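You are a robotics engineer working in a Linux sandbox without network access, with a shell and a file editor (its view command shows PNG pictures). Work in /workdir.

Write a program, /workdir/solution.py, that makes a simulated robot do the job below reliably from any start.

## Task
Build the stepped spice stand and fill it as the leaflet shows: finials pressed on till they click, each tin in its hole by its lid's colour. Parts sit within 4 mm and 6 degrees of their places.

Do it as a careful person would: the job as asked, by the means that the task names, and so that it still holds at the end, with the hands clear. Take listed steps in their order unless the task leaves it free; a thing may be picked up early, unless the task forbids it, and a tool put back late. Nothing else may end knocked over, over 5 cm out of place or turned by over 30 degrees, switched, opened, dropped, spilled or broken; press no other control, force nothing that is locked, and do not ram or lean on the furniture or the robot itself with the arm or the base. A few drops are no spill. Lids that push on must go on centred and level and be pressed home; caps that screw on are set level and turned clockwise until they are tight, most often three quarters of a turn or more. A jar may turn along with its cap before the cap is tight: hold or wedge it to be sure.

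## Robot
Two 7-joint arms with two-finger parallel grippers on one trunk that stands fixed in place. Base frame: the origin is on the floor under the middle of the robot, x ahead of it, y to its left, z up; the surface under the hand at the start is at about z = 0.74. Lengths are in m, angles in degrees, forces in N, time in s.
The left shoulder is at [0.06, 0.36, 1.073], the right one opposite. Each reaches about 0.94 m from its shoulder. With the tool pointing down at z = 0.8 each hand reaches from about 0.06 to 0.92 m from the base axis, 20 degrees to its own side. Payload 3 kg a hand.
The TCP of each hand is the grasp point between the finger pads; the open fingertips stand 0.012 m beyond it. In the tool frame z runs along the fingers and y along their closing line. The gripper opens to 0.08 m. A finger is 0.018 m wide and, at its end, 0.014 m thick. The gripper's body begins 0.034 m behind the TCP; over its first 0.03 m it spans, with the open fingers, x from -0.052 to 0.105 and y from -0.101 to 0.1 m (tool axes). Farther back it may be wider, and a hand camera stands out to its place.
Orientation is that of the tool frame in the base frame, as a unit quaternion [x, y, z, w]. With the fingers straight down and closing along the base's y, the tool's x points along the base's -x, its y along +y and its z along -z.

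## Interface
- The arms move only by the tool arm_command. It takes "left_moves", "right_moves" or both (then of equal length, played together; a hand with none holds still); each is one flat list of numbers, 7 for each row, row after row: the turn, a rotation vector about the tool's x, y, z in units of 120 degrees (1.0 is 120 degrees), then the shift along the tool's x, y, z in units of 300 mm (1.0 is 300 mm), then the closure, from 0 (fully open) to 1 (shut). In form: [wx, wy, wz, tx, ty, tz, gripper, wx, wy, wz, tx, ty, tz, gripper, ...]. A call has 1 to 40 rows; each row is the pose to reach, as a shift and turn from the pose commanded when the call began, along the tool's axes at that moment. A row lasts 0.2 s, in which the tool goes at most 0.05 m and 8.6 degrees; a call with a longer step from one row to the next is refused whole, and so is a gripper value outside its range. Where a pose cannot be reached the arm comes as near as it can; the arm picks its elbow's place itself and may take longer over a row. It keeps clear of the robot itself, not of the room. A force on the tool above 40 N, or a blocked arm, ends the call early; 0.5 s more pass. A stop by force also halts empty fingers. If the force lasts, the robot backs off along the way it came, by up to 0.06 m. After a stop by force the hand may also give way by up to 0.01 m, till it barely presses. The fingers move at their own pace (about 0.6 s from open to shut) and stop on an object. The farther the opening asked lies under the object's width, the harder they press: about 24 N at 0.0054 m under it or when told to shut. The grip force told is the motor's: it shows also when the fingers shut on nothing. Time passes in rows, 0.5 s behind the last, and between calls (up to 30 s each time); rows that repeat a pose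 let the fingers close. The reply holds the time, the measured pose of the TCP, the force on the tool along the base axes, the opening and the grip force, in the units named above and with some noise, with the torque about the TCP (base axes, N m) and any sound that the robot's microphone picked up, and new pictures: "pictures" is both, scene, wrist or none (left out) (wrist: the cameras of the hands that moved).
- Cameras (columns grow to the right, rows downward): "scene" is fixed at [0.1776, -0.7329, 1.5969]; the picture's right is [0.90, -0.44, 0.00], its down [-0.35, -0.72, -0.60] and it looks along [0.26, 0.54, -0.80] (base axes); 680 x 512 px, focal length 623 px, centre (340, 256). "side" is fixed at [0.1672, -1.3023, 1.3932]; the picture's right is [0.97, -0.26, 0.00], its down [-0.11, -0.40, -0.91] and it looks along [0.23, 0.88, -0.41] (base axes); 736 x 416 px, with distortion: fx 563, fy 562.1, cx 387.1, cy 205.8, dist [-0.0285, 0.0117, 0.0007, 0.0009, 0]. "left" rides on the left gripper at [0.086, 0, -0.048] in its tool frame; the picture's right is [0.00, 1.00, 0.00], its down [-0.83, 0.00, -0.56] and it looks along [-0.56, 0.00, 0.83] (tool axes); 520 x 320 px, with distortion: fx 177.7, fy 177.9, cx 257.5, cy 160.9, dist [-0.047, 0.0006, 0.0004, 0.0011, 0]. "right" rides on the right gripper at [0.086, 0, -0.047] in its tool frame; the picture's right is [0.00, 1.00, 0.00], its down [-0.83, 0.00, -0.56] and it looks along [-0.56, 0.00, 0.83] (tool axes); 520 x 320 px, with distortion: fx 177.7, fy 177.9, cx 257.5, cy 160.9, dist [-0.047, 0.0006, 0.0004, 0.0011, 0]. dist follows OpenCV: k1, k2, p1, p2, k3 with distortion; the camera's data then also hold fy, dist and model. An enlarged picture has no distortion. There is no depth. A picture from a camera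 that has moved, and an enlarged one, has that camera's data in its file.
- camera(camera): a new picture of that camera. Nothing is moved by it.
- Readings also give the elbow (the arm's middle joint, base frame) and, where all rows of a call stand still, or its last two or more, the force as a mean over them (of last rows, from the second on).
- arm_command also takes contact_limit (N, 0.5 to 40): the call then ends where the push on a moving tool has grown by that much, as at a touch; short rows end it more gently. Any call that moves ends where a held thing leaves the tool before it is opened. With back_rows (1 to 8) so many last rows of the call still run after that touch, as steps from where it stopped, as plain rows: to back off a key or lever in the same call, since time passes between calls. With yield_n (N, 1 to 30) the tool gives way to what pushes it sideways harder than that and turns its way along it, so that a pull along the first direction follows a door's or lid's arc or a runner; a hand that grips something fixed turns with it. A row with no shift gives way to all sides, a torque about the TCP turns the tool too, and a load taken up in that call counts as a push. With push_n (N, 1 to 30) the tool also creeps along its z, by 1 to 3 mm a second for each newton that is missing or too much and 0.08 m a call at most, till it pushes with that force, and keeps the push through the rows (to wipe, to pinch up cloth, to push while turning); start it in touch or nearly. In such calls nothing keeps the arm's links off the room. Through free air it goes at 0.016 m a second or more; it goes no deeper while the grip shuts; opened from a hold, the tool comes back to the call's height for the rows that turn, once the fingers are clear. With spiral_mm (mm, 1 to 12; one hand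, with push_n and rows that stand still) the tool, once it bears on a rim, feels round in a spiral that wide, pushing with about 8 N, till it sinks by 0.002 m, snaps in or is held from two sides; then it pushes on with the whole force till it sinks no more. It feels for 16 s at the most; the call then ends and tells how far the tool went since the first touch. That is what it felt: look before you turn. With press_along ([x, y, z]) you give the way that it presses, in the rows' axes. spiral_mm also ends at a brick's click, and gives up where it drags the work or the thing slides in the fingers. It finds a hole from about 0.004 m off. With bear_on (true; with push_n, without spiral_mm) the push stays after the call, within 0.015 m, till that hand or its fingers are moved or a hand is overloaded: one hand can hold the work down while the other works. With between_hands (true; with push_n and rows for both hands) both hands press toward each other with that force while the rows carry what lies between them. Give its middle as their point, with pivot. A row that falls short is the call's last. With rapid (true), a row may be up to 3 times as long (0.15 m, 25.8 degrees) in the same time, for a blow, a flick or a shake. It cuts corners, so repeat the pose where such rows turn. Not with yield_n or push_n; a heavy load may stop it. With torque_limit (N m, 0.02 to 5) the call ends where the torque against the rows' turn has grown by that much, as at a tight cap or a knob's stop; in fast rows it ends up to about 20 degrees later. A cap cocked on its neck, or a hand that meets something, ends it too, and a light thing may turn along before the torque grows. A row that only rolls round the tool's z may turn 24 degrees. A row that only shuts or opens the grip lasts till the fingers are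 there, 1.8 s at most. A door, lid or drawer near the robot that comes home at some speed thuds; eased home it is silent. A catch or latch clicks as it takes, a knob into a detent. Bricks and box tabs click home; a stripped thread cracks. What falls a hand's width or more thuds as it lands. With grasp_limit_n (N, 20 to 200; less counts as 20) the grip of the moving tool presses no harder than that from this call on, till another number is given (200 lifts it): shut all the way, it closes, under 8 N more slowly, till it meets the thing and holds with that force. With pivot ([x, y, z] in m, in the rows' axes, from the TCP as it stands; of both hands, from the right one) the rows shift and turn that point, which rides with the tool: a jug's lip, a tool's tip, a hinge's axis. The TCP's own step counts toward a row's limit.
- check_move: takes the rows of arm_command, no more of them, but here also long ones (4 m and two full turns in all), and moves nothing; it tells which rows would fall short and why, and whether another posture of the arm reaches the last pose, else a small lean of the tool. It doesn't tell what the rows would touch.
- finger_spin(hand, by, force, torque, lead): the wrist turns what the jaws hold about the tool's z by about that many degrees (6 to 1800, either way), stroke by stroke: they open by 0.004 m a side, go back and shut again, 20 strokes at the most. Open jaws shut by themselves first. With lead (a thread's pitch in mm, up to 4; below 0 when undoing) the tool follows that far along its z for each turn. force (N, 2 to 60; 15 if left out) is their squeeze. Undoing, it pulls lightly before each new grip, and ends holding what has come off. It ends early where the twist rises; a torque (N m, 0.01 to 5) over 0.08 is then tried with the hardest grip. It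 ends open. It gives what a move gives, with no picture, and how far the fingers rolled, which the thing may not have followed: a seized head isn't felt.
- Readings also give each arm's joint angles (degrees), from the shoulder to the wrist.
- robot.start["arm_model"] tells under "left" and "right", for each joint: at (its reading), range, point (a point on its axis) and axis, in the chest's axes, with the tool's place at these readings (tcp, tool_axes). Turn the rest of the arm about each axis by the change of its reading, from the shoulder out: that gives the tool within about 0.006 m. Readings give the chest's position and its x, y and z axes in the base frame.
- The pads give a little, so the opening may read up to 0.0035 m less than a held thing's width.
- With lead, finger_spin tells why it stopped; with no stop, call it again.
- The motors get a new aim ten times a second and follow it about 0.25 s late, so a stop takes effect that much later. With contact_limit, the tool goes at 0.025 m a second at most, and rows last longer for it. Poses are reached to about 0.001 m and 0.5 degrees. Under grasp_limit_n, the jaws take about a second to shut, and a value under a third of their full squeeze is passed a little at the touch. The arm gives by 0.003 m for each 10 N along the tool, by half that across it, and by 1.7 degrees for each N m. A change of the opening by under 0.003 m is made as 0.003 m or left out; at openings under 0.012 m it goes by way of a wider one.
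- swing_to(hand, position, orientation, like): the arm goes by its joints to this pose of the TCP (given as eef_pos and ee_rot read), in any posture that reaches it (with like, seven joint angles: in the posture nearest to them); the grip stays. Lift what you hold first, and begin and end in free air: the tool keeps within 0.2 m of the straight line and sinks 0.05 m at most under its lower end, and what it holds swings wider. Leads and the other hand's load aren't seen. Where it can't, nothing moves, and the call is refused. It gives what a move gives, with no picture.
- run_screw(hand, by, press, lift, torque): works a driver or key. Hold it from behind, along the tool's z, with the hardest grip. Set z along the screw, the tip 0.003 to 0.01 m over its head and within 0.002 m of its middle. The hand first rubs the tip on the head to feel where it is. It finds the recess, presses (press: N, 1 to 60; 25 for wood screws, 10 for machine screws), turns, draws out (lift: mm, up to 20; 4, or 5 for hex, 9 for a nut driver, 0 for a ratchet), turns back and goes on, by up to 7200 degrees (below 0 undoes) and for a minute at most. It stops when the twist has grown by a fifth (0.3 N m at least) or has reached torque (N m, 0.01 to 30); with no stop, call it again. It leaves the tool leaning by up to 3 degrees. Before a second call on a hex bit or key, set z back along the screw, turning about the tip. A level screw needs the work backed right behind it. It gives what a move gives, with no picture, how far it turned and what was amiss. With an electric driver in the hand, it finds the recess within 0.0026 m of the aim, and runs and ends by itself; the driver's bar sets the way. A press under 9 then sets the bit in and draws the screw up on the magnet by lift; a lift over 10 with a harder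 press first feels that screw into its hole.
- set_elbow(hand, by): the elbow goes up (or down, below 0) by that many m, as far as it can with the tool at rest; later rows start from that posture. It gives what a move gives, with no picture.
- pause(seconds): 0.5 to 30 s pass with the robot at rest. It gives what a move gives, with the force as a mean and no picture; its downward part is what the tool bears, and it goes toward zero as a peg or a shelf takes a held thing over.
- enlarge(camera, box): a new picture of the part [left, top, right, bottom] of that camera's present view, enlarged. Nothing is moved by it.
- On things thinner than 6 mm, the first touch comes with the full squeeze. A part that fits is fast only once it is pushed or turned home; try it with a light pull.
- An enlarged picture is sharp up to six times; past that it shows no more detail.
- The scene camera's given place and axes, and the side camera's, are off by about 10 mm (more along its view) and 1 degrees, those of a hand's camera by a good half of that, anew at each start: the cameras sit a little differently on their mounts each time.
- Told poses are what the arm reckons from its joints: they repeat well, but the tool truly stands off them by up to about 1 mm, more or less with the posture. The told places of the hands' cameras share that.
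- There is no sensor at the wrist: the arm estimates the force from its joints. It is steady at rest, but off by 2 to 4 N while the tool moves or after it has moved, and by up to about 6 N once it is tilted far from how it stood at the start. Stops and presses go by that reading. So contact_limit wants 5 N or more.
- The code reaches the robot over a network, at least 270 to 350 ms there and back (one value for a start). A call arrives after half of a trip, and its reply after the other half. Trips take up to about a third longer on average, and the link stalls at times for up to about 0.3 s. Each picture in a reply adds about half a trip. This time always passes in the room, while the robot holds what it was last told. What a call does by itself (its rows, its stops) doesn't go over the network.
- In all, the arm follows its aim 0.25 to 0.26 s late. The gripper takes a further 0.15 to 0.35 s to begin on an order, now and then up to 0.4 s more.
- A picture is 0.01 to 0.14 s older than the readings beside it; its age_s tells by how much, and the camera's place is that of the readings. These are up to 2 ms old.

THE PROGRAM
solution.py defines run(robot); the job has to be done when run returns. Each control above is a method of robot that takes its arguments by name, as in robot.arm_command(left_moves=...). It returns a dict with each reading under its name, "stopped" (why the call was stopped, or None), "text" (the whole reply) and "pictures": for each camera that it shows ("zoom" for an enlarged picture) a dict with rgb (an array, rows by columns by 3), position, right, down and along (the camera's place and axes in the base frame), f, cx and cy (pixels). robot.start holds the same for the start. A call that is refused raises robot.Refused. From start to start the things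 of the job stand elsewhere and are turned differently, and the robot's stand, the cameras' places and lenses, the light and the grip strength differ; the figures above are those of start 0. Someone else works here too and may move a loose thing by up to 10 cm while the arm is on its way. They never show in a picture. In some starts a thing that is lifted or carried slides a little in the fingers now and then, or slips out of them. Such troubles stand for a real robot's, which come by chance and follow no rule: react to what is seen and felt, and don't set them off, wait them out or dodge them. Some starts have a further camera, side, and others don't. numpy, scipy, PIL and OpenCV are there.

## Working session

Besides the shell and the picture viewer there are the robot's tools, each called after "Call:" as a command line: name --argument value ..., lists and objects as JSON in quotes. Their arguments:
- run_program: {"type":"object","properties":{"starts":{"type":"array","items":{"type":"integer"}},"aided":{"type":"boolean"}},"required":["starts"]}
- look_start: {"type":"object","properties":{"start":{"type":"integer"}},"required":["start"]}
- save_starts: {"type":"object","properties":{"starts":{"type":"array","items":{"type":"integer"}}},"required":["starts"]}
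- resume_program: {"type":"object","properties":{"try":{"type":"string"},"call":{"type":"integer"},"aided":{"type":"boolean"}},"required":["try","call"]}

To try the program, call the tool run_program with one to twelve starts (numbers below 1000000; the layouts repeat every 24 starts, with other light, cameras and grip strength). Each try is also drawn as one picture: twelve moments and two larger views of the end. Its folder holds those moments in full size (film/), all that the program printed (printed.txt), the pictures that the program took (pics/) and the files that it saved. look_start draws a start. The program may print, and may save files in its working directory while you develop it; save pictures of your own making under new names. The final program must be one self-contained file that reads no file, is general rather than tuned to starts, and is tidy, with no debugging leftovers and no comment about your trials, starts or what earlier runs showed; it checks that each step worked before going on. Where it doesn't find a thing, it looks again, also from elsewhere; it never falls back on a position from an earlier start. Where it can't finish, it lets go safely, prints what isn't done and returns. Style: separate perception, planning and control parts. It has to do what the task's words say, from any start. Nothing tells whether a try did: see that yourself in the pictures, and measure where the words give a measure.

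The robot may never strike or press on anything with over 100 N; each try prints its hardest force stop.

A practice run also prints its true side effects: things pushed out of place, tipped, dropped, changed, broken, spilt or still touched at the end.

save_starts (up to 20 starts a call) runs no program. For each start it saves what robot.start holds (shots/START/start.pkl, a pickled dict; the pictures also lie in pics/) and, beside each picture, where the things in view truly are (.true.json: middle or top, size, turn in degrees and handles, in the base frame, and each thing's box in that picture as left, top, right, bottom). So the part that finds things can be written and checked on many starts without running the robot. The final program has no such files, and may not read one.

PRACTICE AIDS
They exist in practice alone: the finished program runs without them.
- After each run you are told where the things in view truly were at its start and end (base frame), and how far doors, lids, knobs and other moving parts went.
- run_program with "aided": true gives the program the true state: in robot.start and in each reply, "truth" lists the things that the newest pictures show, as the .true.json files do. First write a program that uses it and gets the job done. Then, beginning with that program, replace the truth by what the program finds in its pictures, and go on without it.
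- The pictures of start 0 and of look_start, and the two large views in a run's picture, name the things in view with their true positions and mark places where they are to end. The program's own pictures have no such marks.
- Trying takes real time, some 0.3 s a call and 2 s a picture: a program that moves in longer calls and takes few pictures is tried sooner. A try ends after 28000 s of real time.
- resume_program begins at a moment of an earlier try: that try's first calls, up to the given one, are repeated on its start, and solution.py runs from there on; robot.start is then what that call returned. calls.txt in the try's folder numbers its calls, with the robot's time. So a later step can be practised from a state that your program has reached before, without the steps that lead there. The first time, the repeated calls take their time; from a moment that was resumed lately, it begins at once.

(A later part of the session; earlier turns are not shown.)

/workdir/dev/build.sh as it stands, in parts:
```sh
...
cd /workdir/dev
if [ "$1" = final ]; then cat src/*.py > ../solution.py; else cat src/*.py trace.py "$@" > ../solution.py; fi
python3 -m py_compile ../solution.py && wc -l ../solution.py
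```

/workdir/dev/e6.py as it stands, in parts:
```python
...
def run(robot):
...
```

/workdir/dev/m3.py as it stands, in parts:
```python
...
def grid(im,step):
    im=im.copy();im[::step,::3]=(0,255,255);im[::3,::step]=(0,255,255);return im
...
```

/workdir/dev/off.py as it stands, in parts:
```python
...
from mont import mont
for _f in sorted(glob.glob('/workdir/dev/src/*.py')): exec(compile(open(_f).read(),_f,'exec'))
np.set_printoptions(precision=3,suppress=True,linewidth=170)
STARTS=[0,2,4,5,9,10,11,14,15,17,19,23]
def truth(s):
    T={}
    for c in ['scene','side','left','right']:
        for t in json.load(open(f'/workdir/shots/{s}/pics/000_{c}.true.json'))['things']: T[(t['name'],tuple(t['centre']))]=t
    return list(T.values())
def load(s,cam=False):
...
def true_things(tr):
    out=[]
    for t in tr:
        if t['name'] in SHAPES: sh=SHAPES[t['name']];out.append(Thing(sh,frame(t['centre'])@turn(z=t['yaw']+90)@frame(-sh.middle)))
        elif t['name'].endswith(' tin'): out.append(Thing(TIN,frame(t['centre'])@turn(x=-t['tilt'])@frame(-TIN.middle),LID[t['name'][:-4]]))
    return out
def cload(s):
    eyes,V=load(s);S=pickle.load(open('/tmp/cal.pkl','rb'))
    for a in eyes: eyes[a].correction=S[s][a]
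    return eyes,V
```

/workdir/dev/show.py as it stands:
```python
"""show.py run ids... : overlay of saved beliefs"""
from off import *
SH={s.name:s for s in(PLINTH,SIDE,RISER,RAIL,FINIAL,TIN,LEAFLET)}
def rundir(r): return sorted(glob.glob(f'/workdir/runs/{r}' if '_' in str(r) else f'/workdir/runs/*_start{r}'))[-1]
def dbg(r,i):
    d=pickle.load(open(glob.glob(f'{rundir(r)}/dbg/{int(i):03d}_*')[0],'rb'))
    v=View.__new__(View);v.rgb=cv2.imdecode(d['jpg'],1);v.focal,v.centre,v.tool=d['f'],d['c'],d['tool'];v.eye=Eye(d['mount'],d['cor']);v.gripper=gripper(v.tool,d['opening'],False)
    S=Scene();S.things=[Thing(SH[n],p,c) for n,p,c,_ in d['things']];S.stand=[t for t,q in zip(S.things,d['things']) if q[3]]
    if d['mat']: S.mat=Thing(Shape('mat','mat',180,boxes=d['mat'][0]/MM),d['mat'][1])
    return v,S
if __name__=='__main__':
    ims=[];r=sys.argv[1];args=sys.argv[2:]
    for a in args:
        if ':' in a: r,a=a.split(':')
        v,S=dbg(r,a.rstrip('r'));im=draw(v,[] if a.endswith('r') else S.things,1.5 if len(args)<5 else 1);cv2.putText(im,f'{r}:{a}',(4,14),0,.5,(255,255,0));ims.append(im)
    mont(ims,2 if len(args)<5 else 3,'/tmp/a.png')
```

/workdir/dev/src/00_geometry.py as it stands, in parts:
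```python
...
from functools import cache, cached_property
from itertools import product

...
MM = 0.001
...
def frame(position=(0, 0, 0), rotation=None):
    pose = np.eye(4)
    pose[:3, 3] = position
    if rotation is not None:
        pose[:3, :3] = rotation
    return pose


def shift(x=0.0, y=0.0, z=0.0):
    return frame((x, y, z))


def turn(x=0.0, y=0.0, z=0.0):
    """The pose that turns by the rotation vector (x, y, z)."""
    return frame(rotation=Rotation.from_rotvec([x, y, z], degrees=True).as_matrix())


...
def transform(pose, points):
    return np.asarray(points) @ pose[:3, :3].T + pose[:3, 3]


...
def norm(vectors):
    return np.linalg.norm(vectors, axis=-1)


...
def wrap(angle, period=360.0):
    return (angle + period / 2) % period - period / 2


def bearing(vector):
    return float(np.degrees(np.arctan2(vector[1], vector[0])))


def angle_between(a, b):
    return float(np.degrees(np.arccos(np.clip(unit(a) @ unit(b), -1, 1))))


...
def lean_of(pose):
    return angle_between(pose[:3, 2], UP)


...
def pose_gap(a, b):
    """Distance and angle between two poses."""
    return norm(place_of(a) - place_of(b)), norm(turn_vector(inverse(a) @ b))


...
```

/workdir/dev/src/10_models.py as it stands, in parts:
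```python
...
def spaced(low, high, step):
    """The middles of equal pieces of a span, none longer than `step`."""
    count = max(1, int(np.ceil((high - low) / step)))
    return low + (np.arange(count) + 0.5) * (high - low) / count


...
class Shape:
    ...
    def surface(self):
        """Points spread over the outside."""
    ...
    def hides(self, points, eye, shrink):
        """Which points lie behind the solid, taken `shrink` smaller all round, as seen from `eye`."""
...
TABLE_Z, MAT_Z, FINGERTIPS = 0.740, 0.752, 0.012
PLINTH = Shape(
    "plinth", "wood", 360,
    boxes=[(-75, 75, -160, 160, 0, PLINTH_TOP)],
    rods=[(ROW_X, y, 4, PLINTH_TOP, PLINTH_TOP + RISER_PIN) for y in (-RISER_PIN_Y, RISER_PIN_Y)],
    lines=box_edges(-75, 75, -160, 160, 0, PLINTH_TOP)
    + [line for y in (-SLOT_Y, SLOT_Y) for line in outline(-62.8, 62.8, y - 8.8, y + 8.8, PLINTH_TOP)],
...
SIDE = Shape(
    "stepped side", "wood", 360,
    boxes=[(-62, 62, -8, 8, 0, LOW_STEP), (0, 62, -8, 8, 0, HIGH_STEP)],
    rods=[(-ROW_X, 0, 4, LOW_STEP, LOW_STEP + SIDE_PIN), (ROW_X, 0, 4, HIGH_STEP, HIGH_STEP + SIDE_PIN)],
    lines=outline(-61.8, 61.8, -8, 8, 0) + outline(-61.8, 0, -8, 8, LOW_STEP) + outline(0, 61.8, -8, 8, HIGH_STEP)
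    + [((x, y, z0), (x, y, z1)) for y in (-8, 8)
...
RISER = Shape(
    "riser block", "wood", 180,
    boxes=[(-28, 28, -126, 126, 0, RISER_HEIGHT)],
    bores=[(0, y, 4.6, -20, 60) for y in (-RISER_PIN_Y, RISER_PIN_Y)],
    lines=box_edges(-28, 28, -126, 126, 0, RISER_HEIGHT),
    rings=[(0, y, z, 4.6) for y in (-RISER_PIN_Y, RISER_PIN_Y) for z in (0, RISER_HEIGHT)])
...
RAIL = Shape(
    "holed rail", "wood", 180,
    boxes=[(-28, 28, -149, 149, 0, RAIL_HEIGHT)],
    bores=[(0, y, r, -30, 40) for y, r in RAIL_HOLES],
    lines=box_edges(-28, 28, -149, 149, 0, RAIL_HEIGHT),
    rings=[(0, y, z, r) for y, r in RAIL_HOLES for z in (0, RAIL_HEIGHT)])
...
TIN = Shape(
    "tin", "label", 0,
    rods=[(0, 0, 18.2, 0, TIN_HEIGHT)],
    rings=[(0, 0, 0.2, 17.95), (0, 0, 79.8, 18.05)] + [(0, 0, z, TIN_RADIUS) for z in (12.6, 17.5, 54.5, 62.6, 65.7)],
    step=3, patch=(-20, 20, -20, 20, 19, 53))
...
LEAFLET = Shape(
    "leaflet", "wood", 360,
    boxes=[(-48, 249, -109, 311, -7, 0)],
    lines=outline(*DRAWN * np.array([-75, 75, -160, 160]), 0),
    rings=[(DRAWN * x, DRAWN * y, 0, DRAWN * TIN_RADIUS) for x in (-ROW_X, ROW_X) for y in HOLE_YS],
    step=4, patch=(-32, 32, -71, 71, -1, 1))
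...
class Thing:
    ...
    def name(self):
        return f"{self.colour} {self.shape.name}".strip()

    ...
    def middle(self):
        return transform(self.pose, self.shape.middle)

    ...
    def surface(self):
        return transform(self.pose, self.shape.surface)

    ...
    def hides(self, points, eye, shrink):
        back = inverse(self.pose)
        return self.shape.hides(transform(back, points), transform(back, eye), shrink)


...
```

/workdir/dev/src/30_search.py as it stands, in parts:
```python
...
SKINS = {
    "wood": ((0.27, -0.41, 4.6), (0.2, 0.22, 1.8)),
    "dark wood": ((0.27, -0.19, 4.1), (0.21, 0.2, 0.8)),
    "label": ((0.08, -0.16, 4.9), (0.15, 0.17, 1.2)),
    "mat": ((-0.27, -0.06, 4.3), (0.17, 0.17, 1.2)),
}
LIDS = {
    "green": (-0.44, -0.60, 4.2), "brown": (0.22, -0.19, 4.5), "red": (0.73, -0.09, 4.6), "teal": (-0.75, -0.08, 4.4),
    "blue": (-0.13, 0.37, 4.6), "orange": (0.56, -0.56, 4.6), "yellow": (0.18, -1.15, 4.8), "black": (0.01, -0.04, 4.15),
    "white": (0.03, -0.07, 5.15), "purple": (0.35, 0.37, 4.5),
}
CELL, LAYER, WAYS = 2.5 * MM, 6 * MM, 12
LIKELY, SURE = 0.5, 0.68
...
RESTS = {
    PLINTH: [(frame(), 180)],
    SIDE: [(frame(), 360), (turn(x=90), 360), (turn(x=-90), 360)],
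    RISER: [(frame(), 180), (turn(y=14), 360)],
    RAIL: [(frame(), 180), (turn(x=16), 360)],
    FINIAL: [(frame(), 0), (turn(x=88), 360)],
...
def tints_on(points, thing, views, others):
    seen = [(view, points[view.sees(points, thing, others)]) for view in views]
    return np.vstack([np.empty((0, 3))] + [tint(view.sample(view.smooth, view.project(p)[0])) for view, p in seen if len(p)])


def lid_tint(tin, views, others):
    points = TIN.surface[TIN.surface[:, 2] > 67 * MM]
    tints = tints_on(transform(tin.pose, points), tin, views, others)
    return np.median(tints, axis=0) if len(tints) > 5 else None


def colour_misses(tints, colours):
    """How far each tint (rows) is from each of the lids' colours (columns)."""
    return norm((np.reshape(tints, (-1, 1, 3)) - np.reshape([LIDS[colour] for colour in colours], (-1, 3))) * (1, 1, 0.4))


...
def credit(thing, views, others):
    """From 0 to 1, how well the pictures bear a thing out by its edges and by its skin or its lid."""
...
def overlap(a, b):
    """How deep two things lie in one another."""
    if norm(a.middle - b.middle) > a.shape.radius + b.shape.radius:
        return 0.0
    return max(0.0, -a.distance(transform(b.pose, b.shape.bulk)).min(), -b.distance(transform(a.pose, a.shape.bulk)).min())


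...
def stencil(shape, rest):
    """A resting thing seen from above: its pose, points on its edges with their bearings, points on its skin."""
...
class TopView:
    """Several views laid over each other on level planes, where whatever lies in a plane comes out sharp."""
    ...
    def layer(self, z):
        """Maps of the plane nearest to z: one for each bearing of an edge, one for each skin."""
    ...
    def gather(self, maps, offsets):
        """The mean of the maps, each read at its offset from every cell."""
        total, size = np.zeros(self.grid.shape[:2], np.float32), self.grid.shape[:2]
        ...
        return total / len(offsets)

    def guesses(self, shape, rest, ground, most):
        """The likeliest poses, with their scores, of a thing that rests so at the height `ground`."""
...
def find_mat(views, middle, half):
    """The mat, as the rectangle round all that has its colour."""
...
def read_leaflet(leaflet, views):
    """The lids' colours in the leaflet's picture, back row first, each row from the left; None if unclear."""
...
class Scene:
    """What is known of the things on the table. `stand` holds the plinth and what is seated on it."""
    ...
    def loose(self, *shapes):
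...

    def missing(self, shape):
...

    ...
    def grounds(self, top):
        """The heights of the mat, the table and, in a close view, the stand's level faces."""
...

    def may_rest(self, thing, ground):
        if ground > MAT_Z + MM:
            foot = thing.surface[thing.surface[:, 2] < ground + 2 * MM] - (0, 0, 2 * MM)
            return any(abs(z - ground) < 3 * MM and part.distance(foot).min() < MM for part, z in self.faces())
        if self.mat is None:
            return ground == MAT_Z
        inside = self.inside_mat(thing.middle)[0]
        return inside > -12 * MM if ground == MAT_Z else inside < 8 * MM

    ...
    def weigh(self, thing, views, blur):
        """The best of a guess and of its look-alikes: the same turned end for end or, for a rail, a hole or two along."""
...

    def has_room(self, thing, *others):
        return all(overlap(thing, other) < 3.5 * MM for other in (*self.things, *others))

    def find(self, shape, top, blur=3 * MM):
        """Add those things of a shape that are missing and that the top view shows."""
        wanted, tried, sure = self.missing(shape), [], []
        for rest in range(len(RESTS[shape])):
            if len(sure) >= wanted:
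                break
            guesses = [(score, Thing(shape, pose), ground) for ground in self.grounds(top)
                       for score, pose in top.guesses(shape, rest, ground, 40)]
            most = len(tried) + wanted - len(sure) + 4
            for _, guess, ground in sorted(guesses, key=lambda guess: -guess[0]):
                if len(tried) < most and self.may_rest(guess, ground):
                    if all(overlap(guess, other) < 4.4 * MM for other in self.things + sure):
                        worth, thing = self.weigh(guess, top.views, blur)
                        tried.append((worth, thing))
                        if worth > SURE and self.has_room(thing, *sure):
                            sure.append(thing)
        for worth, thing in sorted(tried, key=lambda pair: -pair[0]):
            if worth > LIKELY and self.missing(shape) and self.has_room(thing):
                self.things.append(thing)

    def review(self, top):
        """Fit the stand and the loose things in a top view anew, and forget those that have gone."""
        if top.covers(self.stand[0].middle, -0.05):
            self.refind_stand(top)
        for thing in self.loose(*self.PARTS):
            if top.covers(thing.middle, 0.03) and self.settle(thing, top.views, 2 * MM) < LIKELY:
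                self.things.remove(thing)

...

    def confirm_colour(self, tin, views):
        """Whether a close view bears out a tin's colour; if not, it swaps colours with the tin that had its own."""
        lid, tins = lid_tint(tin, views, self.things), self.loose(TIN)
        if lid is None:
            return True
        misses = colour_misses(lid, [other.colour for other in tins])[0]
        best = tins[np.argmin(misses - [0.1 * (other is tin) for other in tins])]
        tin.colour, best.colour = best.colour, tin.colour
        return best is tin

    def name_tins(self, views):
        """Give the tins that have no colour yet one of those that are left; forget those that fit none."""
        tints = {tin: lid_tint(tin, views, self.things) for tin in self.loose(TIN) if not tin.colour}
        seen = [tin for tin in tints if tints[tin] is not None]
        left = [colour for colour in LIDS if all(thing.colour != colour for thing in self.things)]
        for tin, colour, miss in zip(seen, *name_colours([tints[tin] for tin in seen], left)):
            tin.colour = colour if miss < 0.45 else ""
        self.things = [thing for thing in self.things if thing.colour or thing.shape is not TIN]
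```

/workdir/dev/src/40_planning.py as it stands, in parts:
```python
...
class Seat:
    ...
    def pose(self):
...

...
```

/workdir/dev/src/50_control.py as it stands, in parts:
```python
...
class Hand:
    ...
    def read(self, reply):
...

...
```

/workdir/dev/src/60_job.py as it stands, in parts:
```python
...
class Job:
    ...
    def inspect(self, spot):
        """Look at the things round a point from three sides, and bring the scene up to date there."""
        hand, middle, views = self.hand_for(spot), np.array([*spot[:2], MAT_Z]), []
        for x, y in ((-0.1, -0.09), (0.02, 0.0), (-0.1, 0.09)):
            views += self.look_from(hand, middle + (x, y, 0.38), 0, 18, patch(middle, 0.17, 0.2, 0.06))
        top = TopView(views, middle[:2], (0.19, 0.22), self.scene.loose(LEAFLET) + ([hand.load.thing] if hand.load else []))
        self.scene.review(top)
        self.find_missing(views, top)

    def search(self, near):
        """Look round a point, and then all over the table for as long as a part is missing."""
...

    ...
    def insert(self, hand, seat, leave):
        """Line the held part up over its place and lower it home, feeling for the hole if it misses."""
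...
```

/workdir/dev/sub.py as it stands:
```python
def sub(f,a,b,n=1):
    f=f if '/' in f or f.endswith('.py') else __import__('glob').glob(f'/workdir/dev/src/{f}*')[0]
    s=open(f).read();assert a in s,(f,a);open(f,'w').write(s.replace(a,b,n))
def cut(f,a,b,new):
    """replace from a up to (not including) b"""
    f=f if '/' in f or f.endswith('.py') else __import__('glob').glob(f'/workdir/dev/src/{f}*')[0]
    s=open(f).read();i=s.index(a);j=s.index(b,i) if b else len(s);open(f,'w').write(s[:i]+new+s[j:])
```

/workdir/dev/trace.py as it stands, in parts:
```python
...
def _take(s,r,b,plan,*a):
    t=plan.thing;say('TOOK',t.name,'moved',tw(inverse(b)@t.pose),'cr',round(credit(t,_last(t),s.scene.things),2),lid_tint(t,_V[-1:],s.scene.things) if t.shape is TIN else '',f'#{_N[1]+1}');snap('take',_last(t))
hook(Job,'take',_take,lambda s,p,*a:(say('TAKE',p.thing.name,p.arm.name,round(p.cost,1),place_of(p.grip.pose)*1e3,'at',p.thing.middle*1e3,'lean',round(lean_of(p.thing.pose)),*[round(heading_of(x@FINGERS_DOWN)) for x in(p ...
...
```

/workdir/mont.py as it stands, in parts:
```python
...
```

View /tmp/a.png

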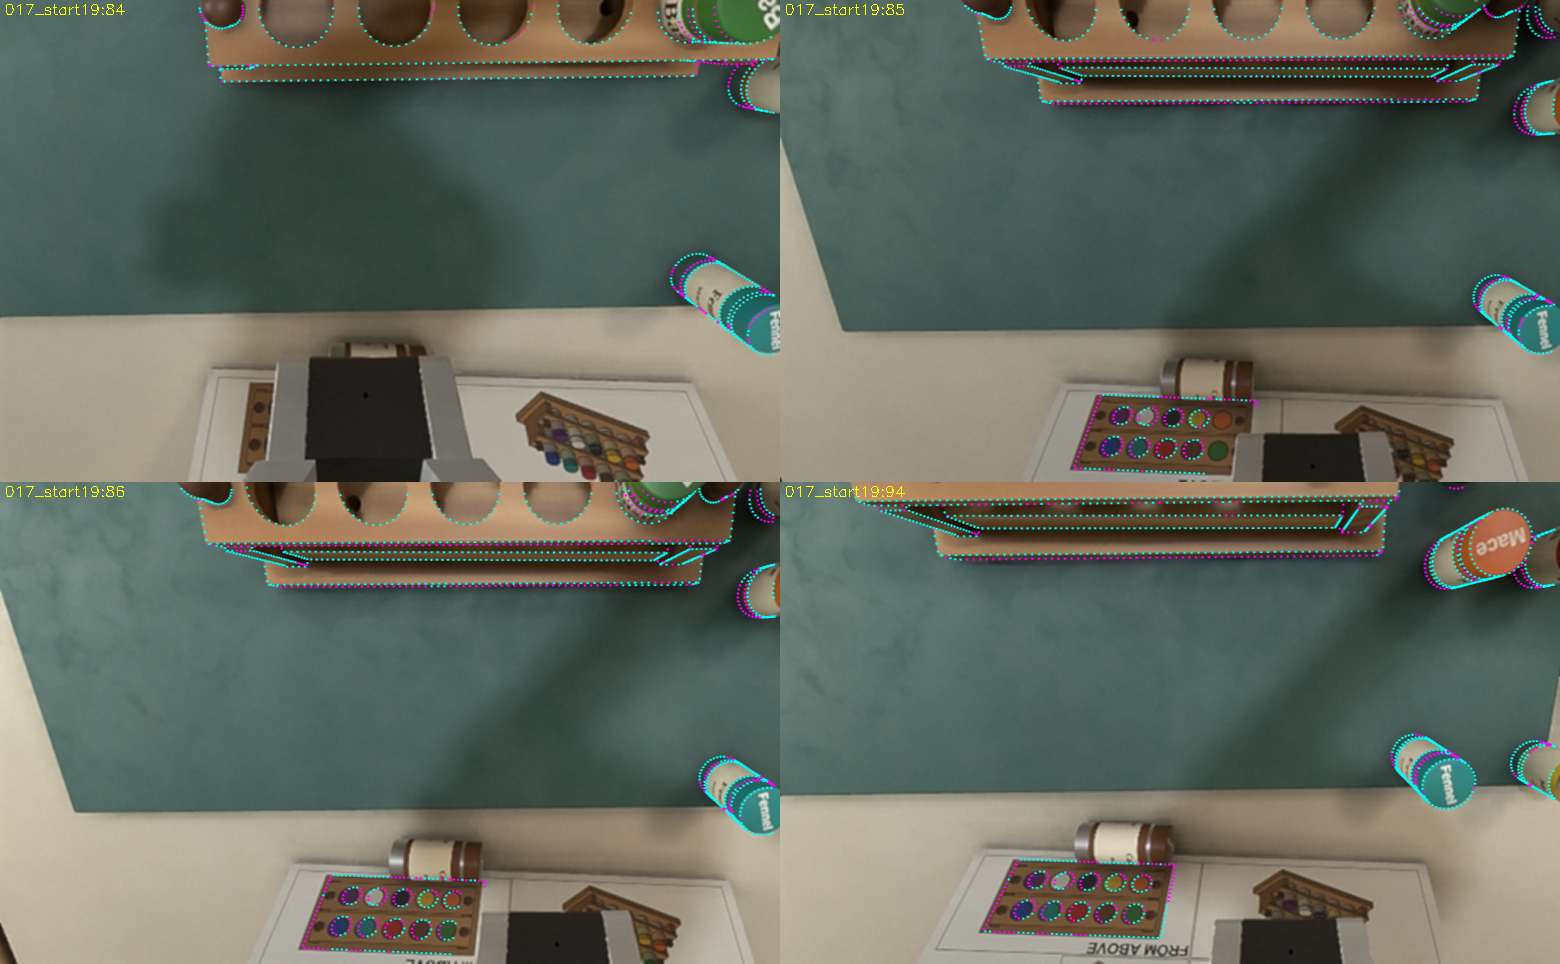

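```bash
cd /workdir/dev && cat > /tmp/t4.py <<'E'
import sys;sys.path.insert(0,'/workdir/dev')
from show import *
for run,ids,c in(('017_start19',(84,85,86),(.66,-.09)),('017_start19',(93,94,95),(.68,-.01)),('017_start5',(86,87,88),(.66,-.14))):
    v,S=dbg(run,ids[0]);V=[dbg(run,i)[0] for i in ids]
    L=S.loose(LEAFLET)[0]
    top=TopView(V,c,(.19,.22),[])
    g=sorted([(sc,Thing(TIN,p),gr) for gr in S.grounds(top) for sc,p in top.guesses(TIN,1,gr,40)],key=lambda x:-x[0])
    g=[x for x in g if S.may_rest(x[1],x[2]) and all(overlap(x[1],o)<4.4*MM for o in S.things)][:10]
    print(run)
    for sc,t,gr in g:
        m=t.middle;h=bearing(t.pose[:3,2]);w,t2=S.weigh(t,V,3*MM);print('  ',round(sc,2),gr,m,round(h),'->',t2.middle,round(bearing(t2.pose[:3,2])),round(w,2),'ov',round(overlap(t2,L)*1e3,1))
    if run.endswith('19'):
      for x in(.765,.77,.775):
        t=Thing(TIN,frame((x,-.082,.7582))@turn(x=-90)@frame(-TIN.middle));w,t2=S.weigh(t,V,3*MM);print('  true',t2.middle,round(bearing(t2.pose[:3,2])),round(w,2),'ov',round(overlap(t2,L)*1e3,1))
E
python3 /tmp/t4.py
```

```text
017_start19
   0.23 0.74 [ 0.738 -0.078  0.758] -90 -> [ 0.741 -0.077  0.756] 88 0.33 ov 0.0
   0.22 0.74 [ 0.738 -0.143  0.758] -90 -> [ 0.74  -0.143  0.758] -91 0.34 ov 0.0
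   0.2 0.74 [ 0.738 -0.088  0.758] -90 -> [ 0.74  -0.091  0.757] -93 0.31 ov 0.0
   0.2 0.752 [ 0.732 -0.125  0.77 ] -173 -> [ 0.734 -0.125  0.765] -176 0.21 ov 0.0
   0.2 0.74 [ 0.738 -0.011  0.758] -90 -> [ 0.74  -0.013  0.757] -89 0.29 ov 0.0
   0.2 0.752 [ 0.732 -0.135  0.77 ] 176 -> [ 0.735 -0.136  0.764] 175 0.23 ov 0.0
   0.19 0.752 [ 0.733 -0.076  0.77 ] -90 -> [ 0.739 -0.077  0.759] 88 0.33 ov 0.0
   0.19 0.74 [0.738 0.004 0.758] -90 -> [0.74  0.003 0.757] -90 0.29 ov 0.0
   0.19 0.74 [ 0.737 -0.16   0.758] -179 -> [ 0.739 -0.161  0.754] 179 0.21 ov 0.0
   0.19 0.74 [ 0.737 -0.127  0.758] -173 -> [ 0.738 -0.126  0.759] -176 0.22 ov 0.0
  true [ 0.771 -0.078  0.758] 88 0.73 ov 0.0
  true [ 0.771 -0.078  0.758] 88 0.74 ov 0.0
  true [ 0.771 -0.078  0.758] 88 0.73 ov 0.0
017_start19
   0.2 0.74 [ 0.739 -0.15   0.758] -173 -> [ 0.738 -0.144  0.761] 5 0.19 ov 0.0
   0.2 0.74 [ 0.772 -0.079  0.758] 82 -> [ 0.771 -0.078  0.758] 88 0.67 ov 0.0
   0.19 0.74 [ 0.739 -0.137  0.758] -173 -> [ 0.744 -0.135  0.748] 178 0.25 ov 1.4
   0.19 0.752 [ 0.734 -0.132  0.77 ] -173 -> [ 0.74  -0.133  0.762] -176 0.2 ov 0.0
   0.19 0.74 [0.738 0.044 0.758] -90 -> [0.74  0.047 0.758] 92 0.27 ov 0.0
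   0.18 0.752 [ 0.732 -0.142  0.77 ] -179 -> [ 0.733 -0.14   0.77 ] 178 0.2 ov 0.0
   0.18 0.74 [0.738 0.064 0.758] -90 -> [0.74  0.064 0.757] 91 0.25 ov 0.0
   0.18 0.74 [0.738 0.084 0.758] -90 -> [0.739 0.087 0.76 ] -89 0.25 ov 0.0
   0.18 0.74 [0.738 0.127 0.758] -90 -> [0.739 0.128 0.76 ] 92 0.26 ov 0.0
   0.18 0.74 [0.738 0.112 0.758] -90 -> [0.739 0.113 0.759] -89 0.26 ov 0.0
  true [ 0.771 -0.078  0.758] 88 0.67 ov 0.0
  true [ 0.771 -0.078  0.758] 88 0.67 ov 0.0
  true [ 0.771 -0.078  0.758] 88 0.67 ov 0.0
017_start5
   0.24 0.74 [ 0.798 -0.144  0.758] 93 -> [ 0.801 -0.145  0.758] 93 0.75 ov 2.2
   0.16 0.74 [ 0.74  -0.116  0.758] -90 -> [ 0.741 -0.116  0.756] 89 0.25 ov 0.0
   0.16 0.74 [ 0.74  -0.103  0.758] -90 -> [ 0.741 -0.1    0.758] -91 0.24 ov 0.0
   0.16 0.74 [ 0.743 -0.011  0.758] -90 -> [ 0.744 -0.008  0.759] -90 0.23 ov 0.0
   0.16 0.74 [ 0.743 -0.021  0.758] -90 -> [ 0.743 -0.016  0.759] 89 0.23 ov 0.0
   0.15 0.74 [ 0.738 -0.168  0.758] -90 -> [ 0.739 -0.165  0.758] 89 0.25 ov 0.0
   0.15 0.74 [ 0.735 -0.258  0.758] -90 -> [ 0.736 -0.26   0.757] 88 0.23 ov 0.0
   0.15 0.74 [ 0.733 -0.323  0.758] -90 -> [ 0.734 -0.323  0.757] 88 0.23 ov 0.0
   0.15 0.74 [0.745 0.042 0.758] -90 -> [0.745 0.046 0.759] 89 0.24 ov 0.0
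   0.13 0.74 [ 0.793 -0.171  0.758] -90 -> [ 0.801 -0.163  0.758] 92 0.46 ov 1.6
```

```bash
cd /workdir/dev && python3 - <<'E'
from sub import *
sub('30','for score, pose in top.guesses(shape, rest, ground, 40)]','for score, pose in top.guesses(shape, rest, ground, 70)]')
sub('30','most = len(tried) + wanted - len(sure) + 4','most = len(tried) + wanted - len(sure) + (24 if top.close else 4)')
sub('30','if len(tried) < most and self.may_rest(guess, ground):','if len(tried) < most and len(sure) < wanted + (not top.close) * 4 and self.may_rest(guess, ground):')
sub('30','''    def may_rest(self, thing, ground):
''','''    def may_rest(self, thing, ground):
        if any(leaflet.hides(thing.middle[None], thing.middle + (-1, 0, 1), 0.0)[0] for leaflet in self.loose(LEAFLET)):
            return False
''')
sub('60','self.scene.loose(LEAFLET) + ([hand.load.thing] if hand.load else []))','[hand.load.thing] if hand.load else [])')
E
cat > /tmp/t4.py <<'E'
import sys;sys.path.insert(0,'/workdir/dev')
from show import *
for run,ids,c in(('017_start19',(84,85,86),(.66,-.09)),('017_start19',(93,94,95),(.68,-.01)),('017_start5',(86,87,88),(.66,-.14)),('017_start5',(95,96,97),(.68,-.07)),('017_start5',(101,102,103),(.43,.19))):
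    v,S=dbg(run,ids[0]);V=[dbg(run,i)[0] for i in ids];n=len(S.things);t0=time.time()
    S.find(TIN,TopView(V,c,(.19,.22),[]));print(run,[(t.middle,credit(t,V,S.things)) for t in S.things[n:]],time.time()-t0)
E
python3 /tmp/t4.py
```

```text
017_start19 [] 5.326712608337402
017_start19 [(array([ 0.771, -0.078,  0.758]), np.float64(0.6708320354519941))] 5.480311393737793
017_start5 [(array([ 0.801, -0.145,  0.758]), np.float64(0.746766685156037))] 3.1616201400756836
017_start5 [(array([ 0.8  , -0.145,  0.759]), np.float64(0.7505883053625116))] 3.1695284843444824
017_start5 [] 5.981611967086792
```

```bash
cd /workdir/dev && python3 - <<'E'
from sub import *
cut('30','    def find(self, shape, top','    def review(','''    def guesses(self, shape, rest, top):
        """Where the top view may show a thing that rests so, the likeliest place first."""
        scored = [(score, pose, ground) for ground in self.grounds(top) for score, pose in top.guesses(shape, rest, ground, 70)]
        for _, pose, ground in sorted(scored, key=lambda guess: -guess[0]):
            if self.may_rest(Thing(shape, pose), ground):
                yield Thing(shape, pose)

    def find(self, shape, top, blur=3 * MM):
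        """Add those things of a shape that are missing and that the top view shows."""
        doubtful = []
        for rest in range(len(RESTS[shape])):
            patience = len(doubtful) + (24 if top.close else 4 + self.missing(shape))
            for guess in self.guesses(shape, rest, top) if self.missing(shape) else ():
                if self.has_room(guess, 4.4 * MM):
                    worth, thing = self.weigh(guess, top.views, blur)
                    if worth > SURE and self.has_room(thing):
                        self.things.append(thing)
                    else:
                        doubtful.append((worth, thing))
                if len(doubtful) >= patience or not self.missing(shape):
                    break
        for worth, thing in sorted(doubtful, key=lambda pair: -pair[0]):
            if worth > LIKELY and self.missing(shape) and self.has_room(thing):
                self.things.append(thing)

''')
cut('30','    def has_room(','    def guesses(self, shape, rest, top)','''    def has_room(self, thing, slack=3.5 * MM):
        return all(overlap(thing, other) < slack for other in self.things)

''')
E
cat t6.py; python3 /tmp/t4.py
```

```text
from off import *
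for s in ([int(a) for a in sys.argv[1:]] or STARTS):
    eyes,V=cload(s);th=true_things(truth(s));P=[t for t in th if t.shape is PLINTH][0]
    views=V['right','zone']+V['left','zone']+V['right','over']+V['right','leaf'][:1]
    t0=time.time();S=Scene();mid,half=P.middle[:2]+(.12,-.04),(.32,.52)
    S.mat=find_mat(views,mid,half);tv=TopView(views,mid,half)
    print(s,end=' ')
    for sh,n in S.KIT.items():
        tv=TopView(views,mid,half,S.loose(LEAFLET)) if sh is RAIL else tv;S.find(sh,tv);F=S.things;o=[]
        for w,t in sorted(S.tried,key=lambda q:-q[0])[:n+1]:
            d,u=min([(norm(t.middle-u.middle),u) for u in th if u.shape is sh]+[(1,t)],key=lambda q:q[0])
            o.append(f"{w*100:.0f}"+('' if t in F else 'x')+('' if d<.003 or d==1 or t not in F else f'!{d*1e3:.0f}')+('F' if t in F and (sh is TIN and angle_between(t.pose[:3,2],u.pose[:3,2])>60 or sh.period==360 and pose_gap(t.pose,u.pose)[1]>20) else ''))
            t.true=u
        print('|',*(o if n<4 else o[-3:]),end=' ')
    S.name_tins(views)
    print('| col',sum(t.colour==t.true.colour for t in S.loose(TIN)),[read_leaflet(l,views)==list(LIDS) for l in S.loose(LEAFLET)],f'{time.time()-t0:.0f}s')
017_start19 [] 5.353863716125488
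017_start19 [(array([ 0.771, -0.078,  0.758]), np.float64(0.6708320354519941))] 5.354389905929565
017_start5 [(array([ 0.801, -0.145,  0.758]), np.float64(0.746766685156037))] 3.0945332050323486
017_start5 [(array([ 0.8  , -0.145,  0.759]), np.float64(0.7505883053625116))] 3.1301076412200928
017_start5 [] 5.873581409454346
```

```bash
cd /workdir/dev && ls /tmp/cal.pkl && cat > t6.py <<'E'
from off import *
for s in ([int(a) for a in sys.argv[1:]] or STARTS):
    eyes,V=cload(s);th=true_things(truth(s));P=[t for t in th if t.shape is PLINTH][0]
    views=V['right','zone']+V['left','zone']+V['right','over']+V['right','leaf'][:1]
    t0=time.time();S=Scene();mid,half=P.middle[:2]+(.12,-.04),(.32,.52)
    S.mat=find_mat(views,mid,half);tv=TopView(views,mid,half)
    print(s,end=' ')
    for sh,n in S.KIT.items():
        tv=TopView(views,mid,half,S.loose(LEAFLET)) if sh is RAIL else tv;S.find(sh,tv);o=[]
        for t in S.loose(sh):
            d,u=min([(norm(t.middle-u.middle),u) for u in th if u.shape is sh]+[(1,t)],key=lambda q:q[0])
            o.append(('' if d<.003 or d==1 else f'!{d*1e3:.0f}')+('F' if (sh is TIN and angle_between(t.pose[:3,2],u.pose[:3,2])>60 or sh.period==360 and pose_gap(t.pose,u.pose)[1]>20) else ''))
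            t.true=u
        print('|',S.missing(sh),''.join(o),end=' ')
    S.name_tins(views)
    print('| col',sum(t.colour==t.true.colour for t in S.loose(TIN)),[read_leaflet(l,views)==list(LIDS) for l in S.loose(LEAFLET)],f'{time.time()-t0:.0f}s')
E
nproc; python3 t6.py
```

```text
/tmp/cal.pkl
2
0 | 0  | 0  | 0  | 0  | 0  | 0  | 0  | col 10 [True] 17s
2 | 0  | 0  | 0  | 0  | 0  | 0  | 0  | col 10 [True] 20s
4 | 0  | 0  | 0  | 0  | 0  | 0  | 0  | col 10 [True] 21s
5 | 0  | 0  | 0  | 0  | 0  | 0  | 0  | col 10 [True] 22s
9 | 0  | 0  | 0  | 0  | 0  | 0  | 0  | col 10 [True] 21s
10 | 0  | 0  | 0  | 0  | 0  | 0  | 0  | col 10 [True] 21s
11 | 0  | 0  | 0  | 0  | 0  | 0  | 0  | col 10 [True] 21s
14 | 0  | 0  | 0  | 0  | 0  | 1  | 0  | col 9 [True] 21s
15 | 0  | 0  | 0  | 0  | 0  | 0  | 0  | col 10 [True] 21s
17 | 0  | 0  | 0  | 0  | 0  | 1  | 0  | col 9 [True] 21s
19 | 0  | 0  | 0  | 0  | 0  | 0  | 0  | col 10 [True] 21s
23 | 0  | 0  | 0  | 0  | 0  | 0  | 0  | col 10 [True] 21s
```

```bash
cd /workdir/dev && cat > /tmp/t5.py <<'E'
import sys;sys.path.insert(0,'/workdir/dev')
from off import *
for s in (14,17):
    eyes,V=cload(s);th=true_things(truth(s));P=[t for t in th if t.shape is PLINTH][0]
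    views=V['right','zone']+V['left','zone']+V['right','over']+V['right','leaf'][:1]
    S=Scene();mid,half=P.middle[:2]+(.12,-.04),(.32,.52)
    S.mat=find_mat(views,mid,half);tv=TopView(views,mid,half)
    for sh,n in S.KIT.items():
        tv=TopView(views,mid,half,S.loose(LEAFLET)) if sh is RAIL else tv;S.find(sh,tv)
    for u in th:
        if u.shape is TIN and min(norm(t.middle-u.middle) for t in S.loose(TIN))>.005:
            print(s,u.name,u.middle,lean_of(u.pose),[(round(sc,2),k,g) for r in(0,1) for g in (MAT_Z,TABLE_Z) for k,(sc,p) in enumerate(tv.guesses(TIN,r,g,70)) if norm(Thing(TIN,p).middle-u.middle)<.02]);w,t=S.weigh(u,views,3*MM);print(w,t.middle,S.has_room(t),S.may_rest(t,TABLE_Z),S.may_rest(t,MAT_Z))
E
python3 /tmp/t5.py; grep -h SURVEY ../runs/016_start1[47]/trace.txt
```

```text
14 yellow tin [0.76  0.379 0.758] 89.99999999999999 [(np.float32(0.11), 63, 0.752), (np.float32(0.16), 7, 0.74)]
0.7453024711833499 [0.76  0.378 0.757] True True False
17 yellow tin [0.762 0.337 0.758] 89.99999999999999 [(np.float32(0.11), 33, 0.752), (np.float32(0.17), 5, 0.74), (np.float32(0.15), 10, 0.74), (np.float32(0.12), 37, 0.74), (np.float32(0.12), 47, 0.74)]
0.7832035451256489 [0.762 0.337 0.757] True True False
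  63.9 c38 SURVEY {} [-0.64 -2.12  8.05  0.49  0.22  0.43] [-3.27  8.74  4.79 -0.31  0.5   0.54] cpu 27
  63.1 c38 SURVEY {'tin': 1} [  1.14   0.06 -19.69   0.65  -0.1    0.06] [ 3.37 -5.4  12.21 -0.22 -0.12  0.21] cpu 25
```

```bash
cd /workdir/dev && cat > /tmp/t5.py <<'E'
import sys;sys.path.insert(0,'/workdir/dev')
from off import *
import show
def g2(self, shape, rest, ground, most, mode):
        pose, points, bearings, skin = stencil(shape, rest)
        span = RESTS[shape][rest][1]
        headings = spaced(-span / 2, span / 2, min(np.degrees(1.6 * CELL / norm(points[:, :2]).max()), 15))
        best, which = np.zeros(self.grid.shape[:2], np.float32), np.zeros(self.grid.shape[:2])
        A=abs(wrap(bearings,180))<45
        for heading in headings:
            ways = np.round((bearings + heading) * WAYS / 180).astype(int) % WAYS
            f=lambda m:self.gather([self.layer(ground + p[2])[0][k] for p, k in zip(points[m], ways[m])], transform(turn(z=heading), points[m]))
            score=f(A|True) if mode==0 else np.sqrt(np.maximum(f(A),0)*np.maximum(f(~A),0))
            if len(skin):
                maps = [self.layer(ground + p[2])[1][shape.skin] for p in skin]
                score *= 0.2 + 0.8 * self.gather(maps, transform(turn(z=heading), skin))
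            which[score > best] = heading
            best = np.maximum(best, score)
        peaks = np.argwhere((best == cv2.dilate(best, np.ones((7, 7)))) & (best > 0.04))
        peaks = sorted(map(tuple, peaks), key=lambda cell: -best[cell])[:most]
        return [(best[cell], shift(*self.grid[cell], ground) @ turn(z=which[cell]) @ pose) for cell in peaks]
def rep(tv,S,th,sh,rest):
    out=[]
    U=[u for u in th if u.shape is sh and (lean_of(u.pose)>45)==bool(rest)]
    if not U: return ''
    for mode in(0,1):
        G=[(sc,Thing(sh,p)) for g in(MAT_Z,TABLE_Z) for sc,p in g2(tv,sh,rest,g,70,mode) if S.may_rest(Thing(sh,p),g)]
        tr=min(max([sc for sc,t in G if norm(t.middle-u.middle)<.013]+[0]) for u in U)
        fa=sorted([sc for sc,t in G if all(overlap(t,u)<4.4*MM for u in th)]+[0,0,0])[::-1]
        out.append(f'{tr*100:.0f}/{fa[0]*100:.0f},{sum(f>tr for f in fa)}')
    return f'{sh.name[:4]}{rest} '+' > '.join(out)
for run,ids,c,p in(('017_start19',(84,85,86),(.66,-.09),(.771,-.078)),('017_start19',(93,94,95),(.68,-.01),(.771,-.078)),('017_start5',(86,87,88),(.66,-.14),(.8,-.145))):
    v,S=show.dbg(run,ids[0]);V=[show.dbg(run,i)[0] for i in ids]
    print(rep(TopView(V,c,(.19,.22)),S,S.things+[Thing(show.TIN,frame((*p,.758))@turn(x=90)@frame(-TIN.middle))],show.TIN,1))
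for s in STARTS:
    eyes,V=cload(s);th=true_things(truth(s));P=[t for t in th if t.shape is PLINTH][0]
    views=V['right','zone']+V['left','zone']+V['right','over']+V['right','leaf'][:1]
    S=Scene();mid,half=P.middle[:2]+(.12,-.04),(.32,.52)
    S.mat=find_mat(views,mid,half);S.find(LEAFLET,TopView(views,mid,half));tv=TopView(views,mid,half,S.loose(LEAFLET))
    print(s,*[rep(tv,S,th,sh,r) for sh,r in((TIN,0),(TIN,1),(SIDE,0),(RAIL,0),(RISER,0))],sep=' | ')
E
python3 /tmp/t5.py
```

```text
tin1 0/23,40 > 0/19,11
tin1 0/20,36 > 0/12,10
tin1 0/16,24 > 0/8,4
0 | tin0 36/20,0 > 36/19,0 |  | step0 39/19,0 > 34/10,0 | hole0 58/64,1 > 58/64,1 | rise0 0/0,0 > 0/0,0
2 | tin0 33/30,0 > 33/26,0 | tin1 30/17,0 > 31/18,0 | step0 45/18,0 > 39/14,0 | hole0 62/63,1 > 61/62,1 | rise0 27/16,0 > 0/0,0
4 | tin0 27/32,4 > 27/32,4 |  | step0 39/20,0 > 32/9,0 | hole0 52/61,1 > 53/59,1 | rise0 21/0,0 > 0/0,0
5 | tin0 34/29,0 > 34/28,0 | tin1 34/20,0 > 33/20,0 | step0 36/22,0 > 30/11,0 | hole0 62/63,1 > 61/62,1 | rise0 46/15,0 > 45/0,0
9 | tin0 36/24,0 > 34/23,0 |  | step0 42/22,0 > 35/12,0 | hole0 61/66,1 > 60/65,1 | rise0 14/17,10 > 11/0,0
10 | tin0 34/27,0 > 32/26,0 |  | step0 41/19,0 > 34/10,0 | hole0 63/63,1 > 62/63,1 | rise0 56/0,0 > 50/0,0
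11 | tin0 40/27,0 > 40/21,0 | tin1 20/19,0 > 21/17,0 | step0 43/18,0 > 38/12,0 | hole0 60/62,1 > 59/61,1 | rise0 60/25,0 > 52/0,0
14 | tin0 36/21,0 > 36/21,0 | tin1 16/19,10 > 14/14,2 | step0 30/17,0 > 25/11,0 | hole0 60/62,1 > 59/62,1 | rise0 31/20,0 > 23/0,0
15 | tin0 36/32,0 > 36/32,0 | tin1 16/16,0 > 17/15,0 | step0 39/20,0 > 30/11,0 | hole0 64/66,1 > 64/66,1 | rise0 49/16,0 > 47/10,0
17 | tin0 33/29,0 > 32/29,0 | tin1 17/19,8 > 16/19,1 | step0 41/23,0 > 32/12,0 | hole0 59/70,1 > 58/68,1 | rise0 55/15,0 > 55/0,0
19 | tin0 32/22,0 > 32/21,0 | tin1 21/20,0 > 22/19,0 | step0 45/17,0 > 35/11,0 | hole0 64/69,1 > 65/69,1 | rise0 60/20,0 > 56/12,0
23 | tin0 38/30,0 > 37/27,0 | tin1 23/19,0 > 23/15,0 | step0 48/16,0 > 41/11,0 | hole0 63/66,1 > 62/65,1 | rise0 63/24,0 > 61/14,0
```

```bash
cd /workdir/dev && python3 - <<'E'
from sub import *
cut('30','        for heading in headings:\n            ways = np.round','            if len(skin):','''        lengthwise = abs(wrap(bearings, 180)) < 45
        for heading in headings:
            ways = np.round((bearings + heading) * WAYS / 180).astype(int) % WAYS
            maps = [self.layer(ground + p[2])[0][k] for p, k in zip(points, ways)]
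            offsets = transform(turn(z=heading), points)
            along, across = (self.gather(compress(maps, part), offsets[part]) for part in (lengthwise, ~lengthwise))
            if shape.period:
                score = across + (along - across) * lengthwise.mean()
            else:  # both have to show, or any long edge would pass for a lying tin
                score = np.sqrt(np.maximum(along, 0) * np.maximum(across, 0))
''')
sub('00','from itertools import product','from itertools import compress, product')
E
python3 /tmp/t4.py; python3 t6.py
```

```text
017_start19 [(array([ 0.771, -0.078,  0.758]), np.float64(0.7420174347091127))] 2.9655542373657227
017_start19 [(array([ 0.771, -0.078,  0.758]), np.float64(0.6708320354519941))] 3.924339771270752
017_start5 [(array([ 0.801, -0.145,  0.758]), np.float64(0.7464092690502555))] 3.318953514099121
017_start5 [(array([ 0.801, -0.145,  0.759]), np.float64(0.7519005491153646))] 3.213313102722168
017_start5 [] 4.087011337280273
0 | 0  | 0  | 0  | 0  | 0  | 0  | 0  | col 10 [True] 18s
2 | 0  | 0  | 0  | 0  | 0  | 0  | 0  | col 10 [True] 21s
4 | 0  | 0  | 0  | 0  | 0  | 0  | 0  | col 10 [True] 22s
5 | 0  | 0  | 0  | 0  | 0  | 0  | 0  | col 10 [True] 22s
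9 | 0  | 0  | 0  | 0  | 0  | 0  | 0  | col 10 [True] 22s
10 | 0  | 0  | 0  | 0  | 0  | 0  | 0  | col 10 [True] 21s
11 | 0  | 0  | 0  | 0  | 0  | 0  | 0  | col 10 [True] 22s
14 | 0  | 0  | 0  | 0  | 0  | 0  | 0  | col 10 [True] 21s
15 | 0  | 0  | 0  | 0  | 0  | 0  | 0  | col 10 [True] 20s
17 | 0  | 0  | 0  | 0  | 0  | 0  | 0  | col 10 [True] 20s
19 | 0  | 0  | 0  | 0  | 0  | 0  | 0  | col 10 [True] 20s
23 | 0  | 0  | 0  | 0  | 0  | 0  | 0  | col 10 [True] 21s
```

```bash
cd /workdir/dev && python3 - <<'E'
from sub import *
cut('30','def lid_tint(','def colour_misses','''def tin_tint(tin, views, others, low=67, high=81):
    """The colour of a tin between two heights, at first that of its lid; None if too little of it shows."""
    points = TIN.surface[(TIN.surface[:, 2] > low * MM) & (TIN.surface[:, 2] < high * MM)]
    tints = tints_on(transform(tin.pose, points), tin, views, others)
    return np.median(tints, axis=0) if len(tints) > 5 else None


''')
cut('30','    def confirm_colour','    def name_tins','''    def confirm_colour(self, tin, views):
        """Whether a close view bears out a tin's colour; if not, it swaps colours with the tin that had its own.

        The lid's top may glare, so its side is used, set against the cream label in the same light.
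        """
        lid, label = (tin_tint(tin, views, self.things, *span) for span in ((67, 79), (20, 52)))
        if lid is None or label is None:
            return True
        tins = self.loose(TIN)
        misses = colour_misses(lid - label + SKINS["label"][0], [other.colour for other in tins])[0]
        best = tins[np.argmin(misses - [0.15 * (other is tin) for other in tins])]
        tin.colour, best.colour = best.colour, tin.colour
        return best is tin

''')
import glob
for f in glob.glob('src/*.py')+['trace.py']:
    s=open(f).read();open(f,'w').write(s.replace('lid_tint(','tin_tint('))
E
cat > /tmp/t6.py <<'E'
import sys;sys.path.insert(0,'/workdir/dev')
from show import *
import re,os
res=[]
for d in sorted(glob.glob('/workdir/runs/01[5-9]_*')+glob.glob('/workdir/runs/02*')):
    for l in open(d+'/trace.txt'):
        m=re.search(r'TOOK (\w+) tin .*#(\d+)',l)
        if m:
            v,S=dbg(os.path.basename(d),m[2]);t=[t for t in S.things if t.colour==m[1]][0]
            lid,label=(tin_tint(t,[v],S.things,*span) for span in((67,79),(20,52)))
            if lid is None or label is None: res.append((9,d,m[1],m[2],'none',0));continue
            ms=colour_misses(lid-label+SKINS['label'][0],list(LIDS))[0];k=list(LIDS).index(m[1]);own=ms[k];ms[k]=9
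            res.append((round(ms.min()-own,2),os.path.basename(d),m[1],m[2],list(LIDS)[ms.argmin()],round(own,2)))
res.sort();print(len(res),sum(r[0]==9 for r in res));print(*res[:12],sep='\n')
E
python3 /tmp/t6.py
```

```text
241 0
(np.float64(-0.11), '017_start6', 'brown', '134', 'orange', np.float64(0.42))
(np.float64(0.02), '015_start5', 'brown', '74', 'orange', np.float64(0.36))
(np.float64(0.03), '015_start8', 'brown', '85', 'orange', np.float64(0.24))
(np.float64(0.03), '017_start6', 'brown', '132', 'orange', np.float64(0.31))
(np.float64(0.05), '016_start8', 'brown', '76', 'orange', np.float64(0.23))
(np.float64(0.06), '016_start13', 'brown', '74', 'orange', np.float64(0.28))
(np.float64(0.08), '015_start2', 'brown', '76', 'orange', np.float64(0.35))
(np.float64(0.08), '016_start10', 'brown', '85', 'orange', np.float64(0.25))
(np.float64(0.08), '016_start15', 'white', '103', 'brown', np.float64(0.15))
(np.float64(0.09), '015_start1', 'brown', '75', 'orange', np.float64(0.23))
(np.float64(0.09), '016_start3', 'brown', '79', 'orange', np.float64(0.21))
(np.float64(0.1), '015_start7', 'brown', '77', 'orange', np.float64(0.2))
```

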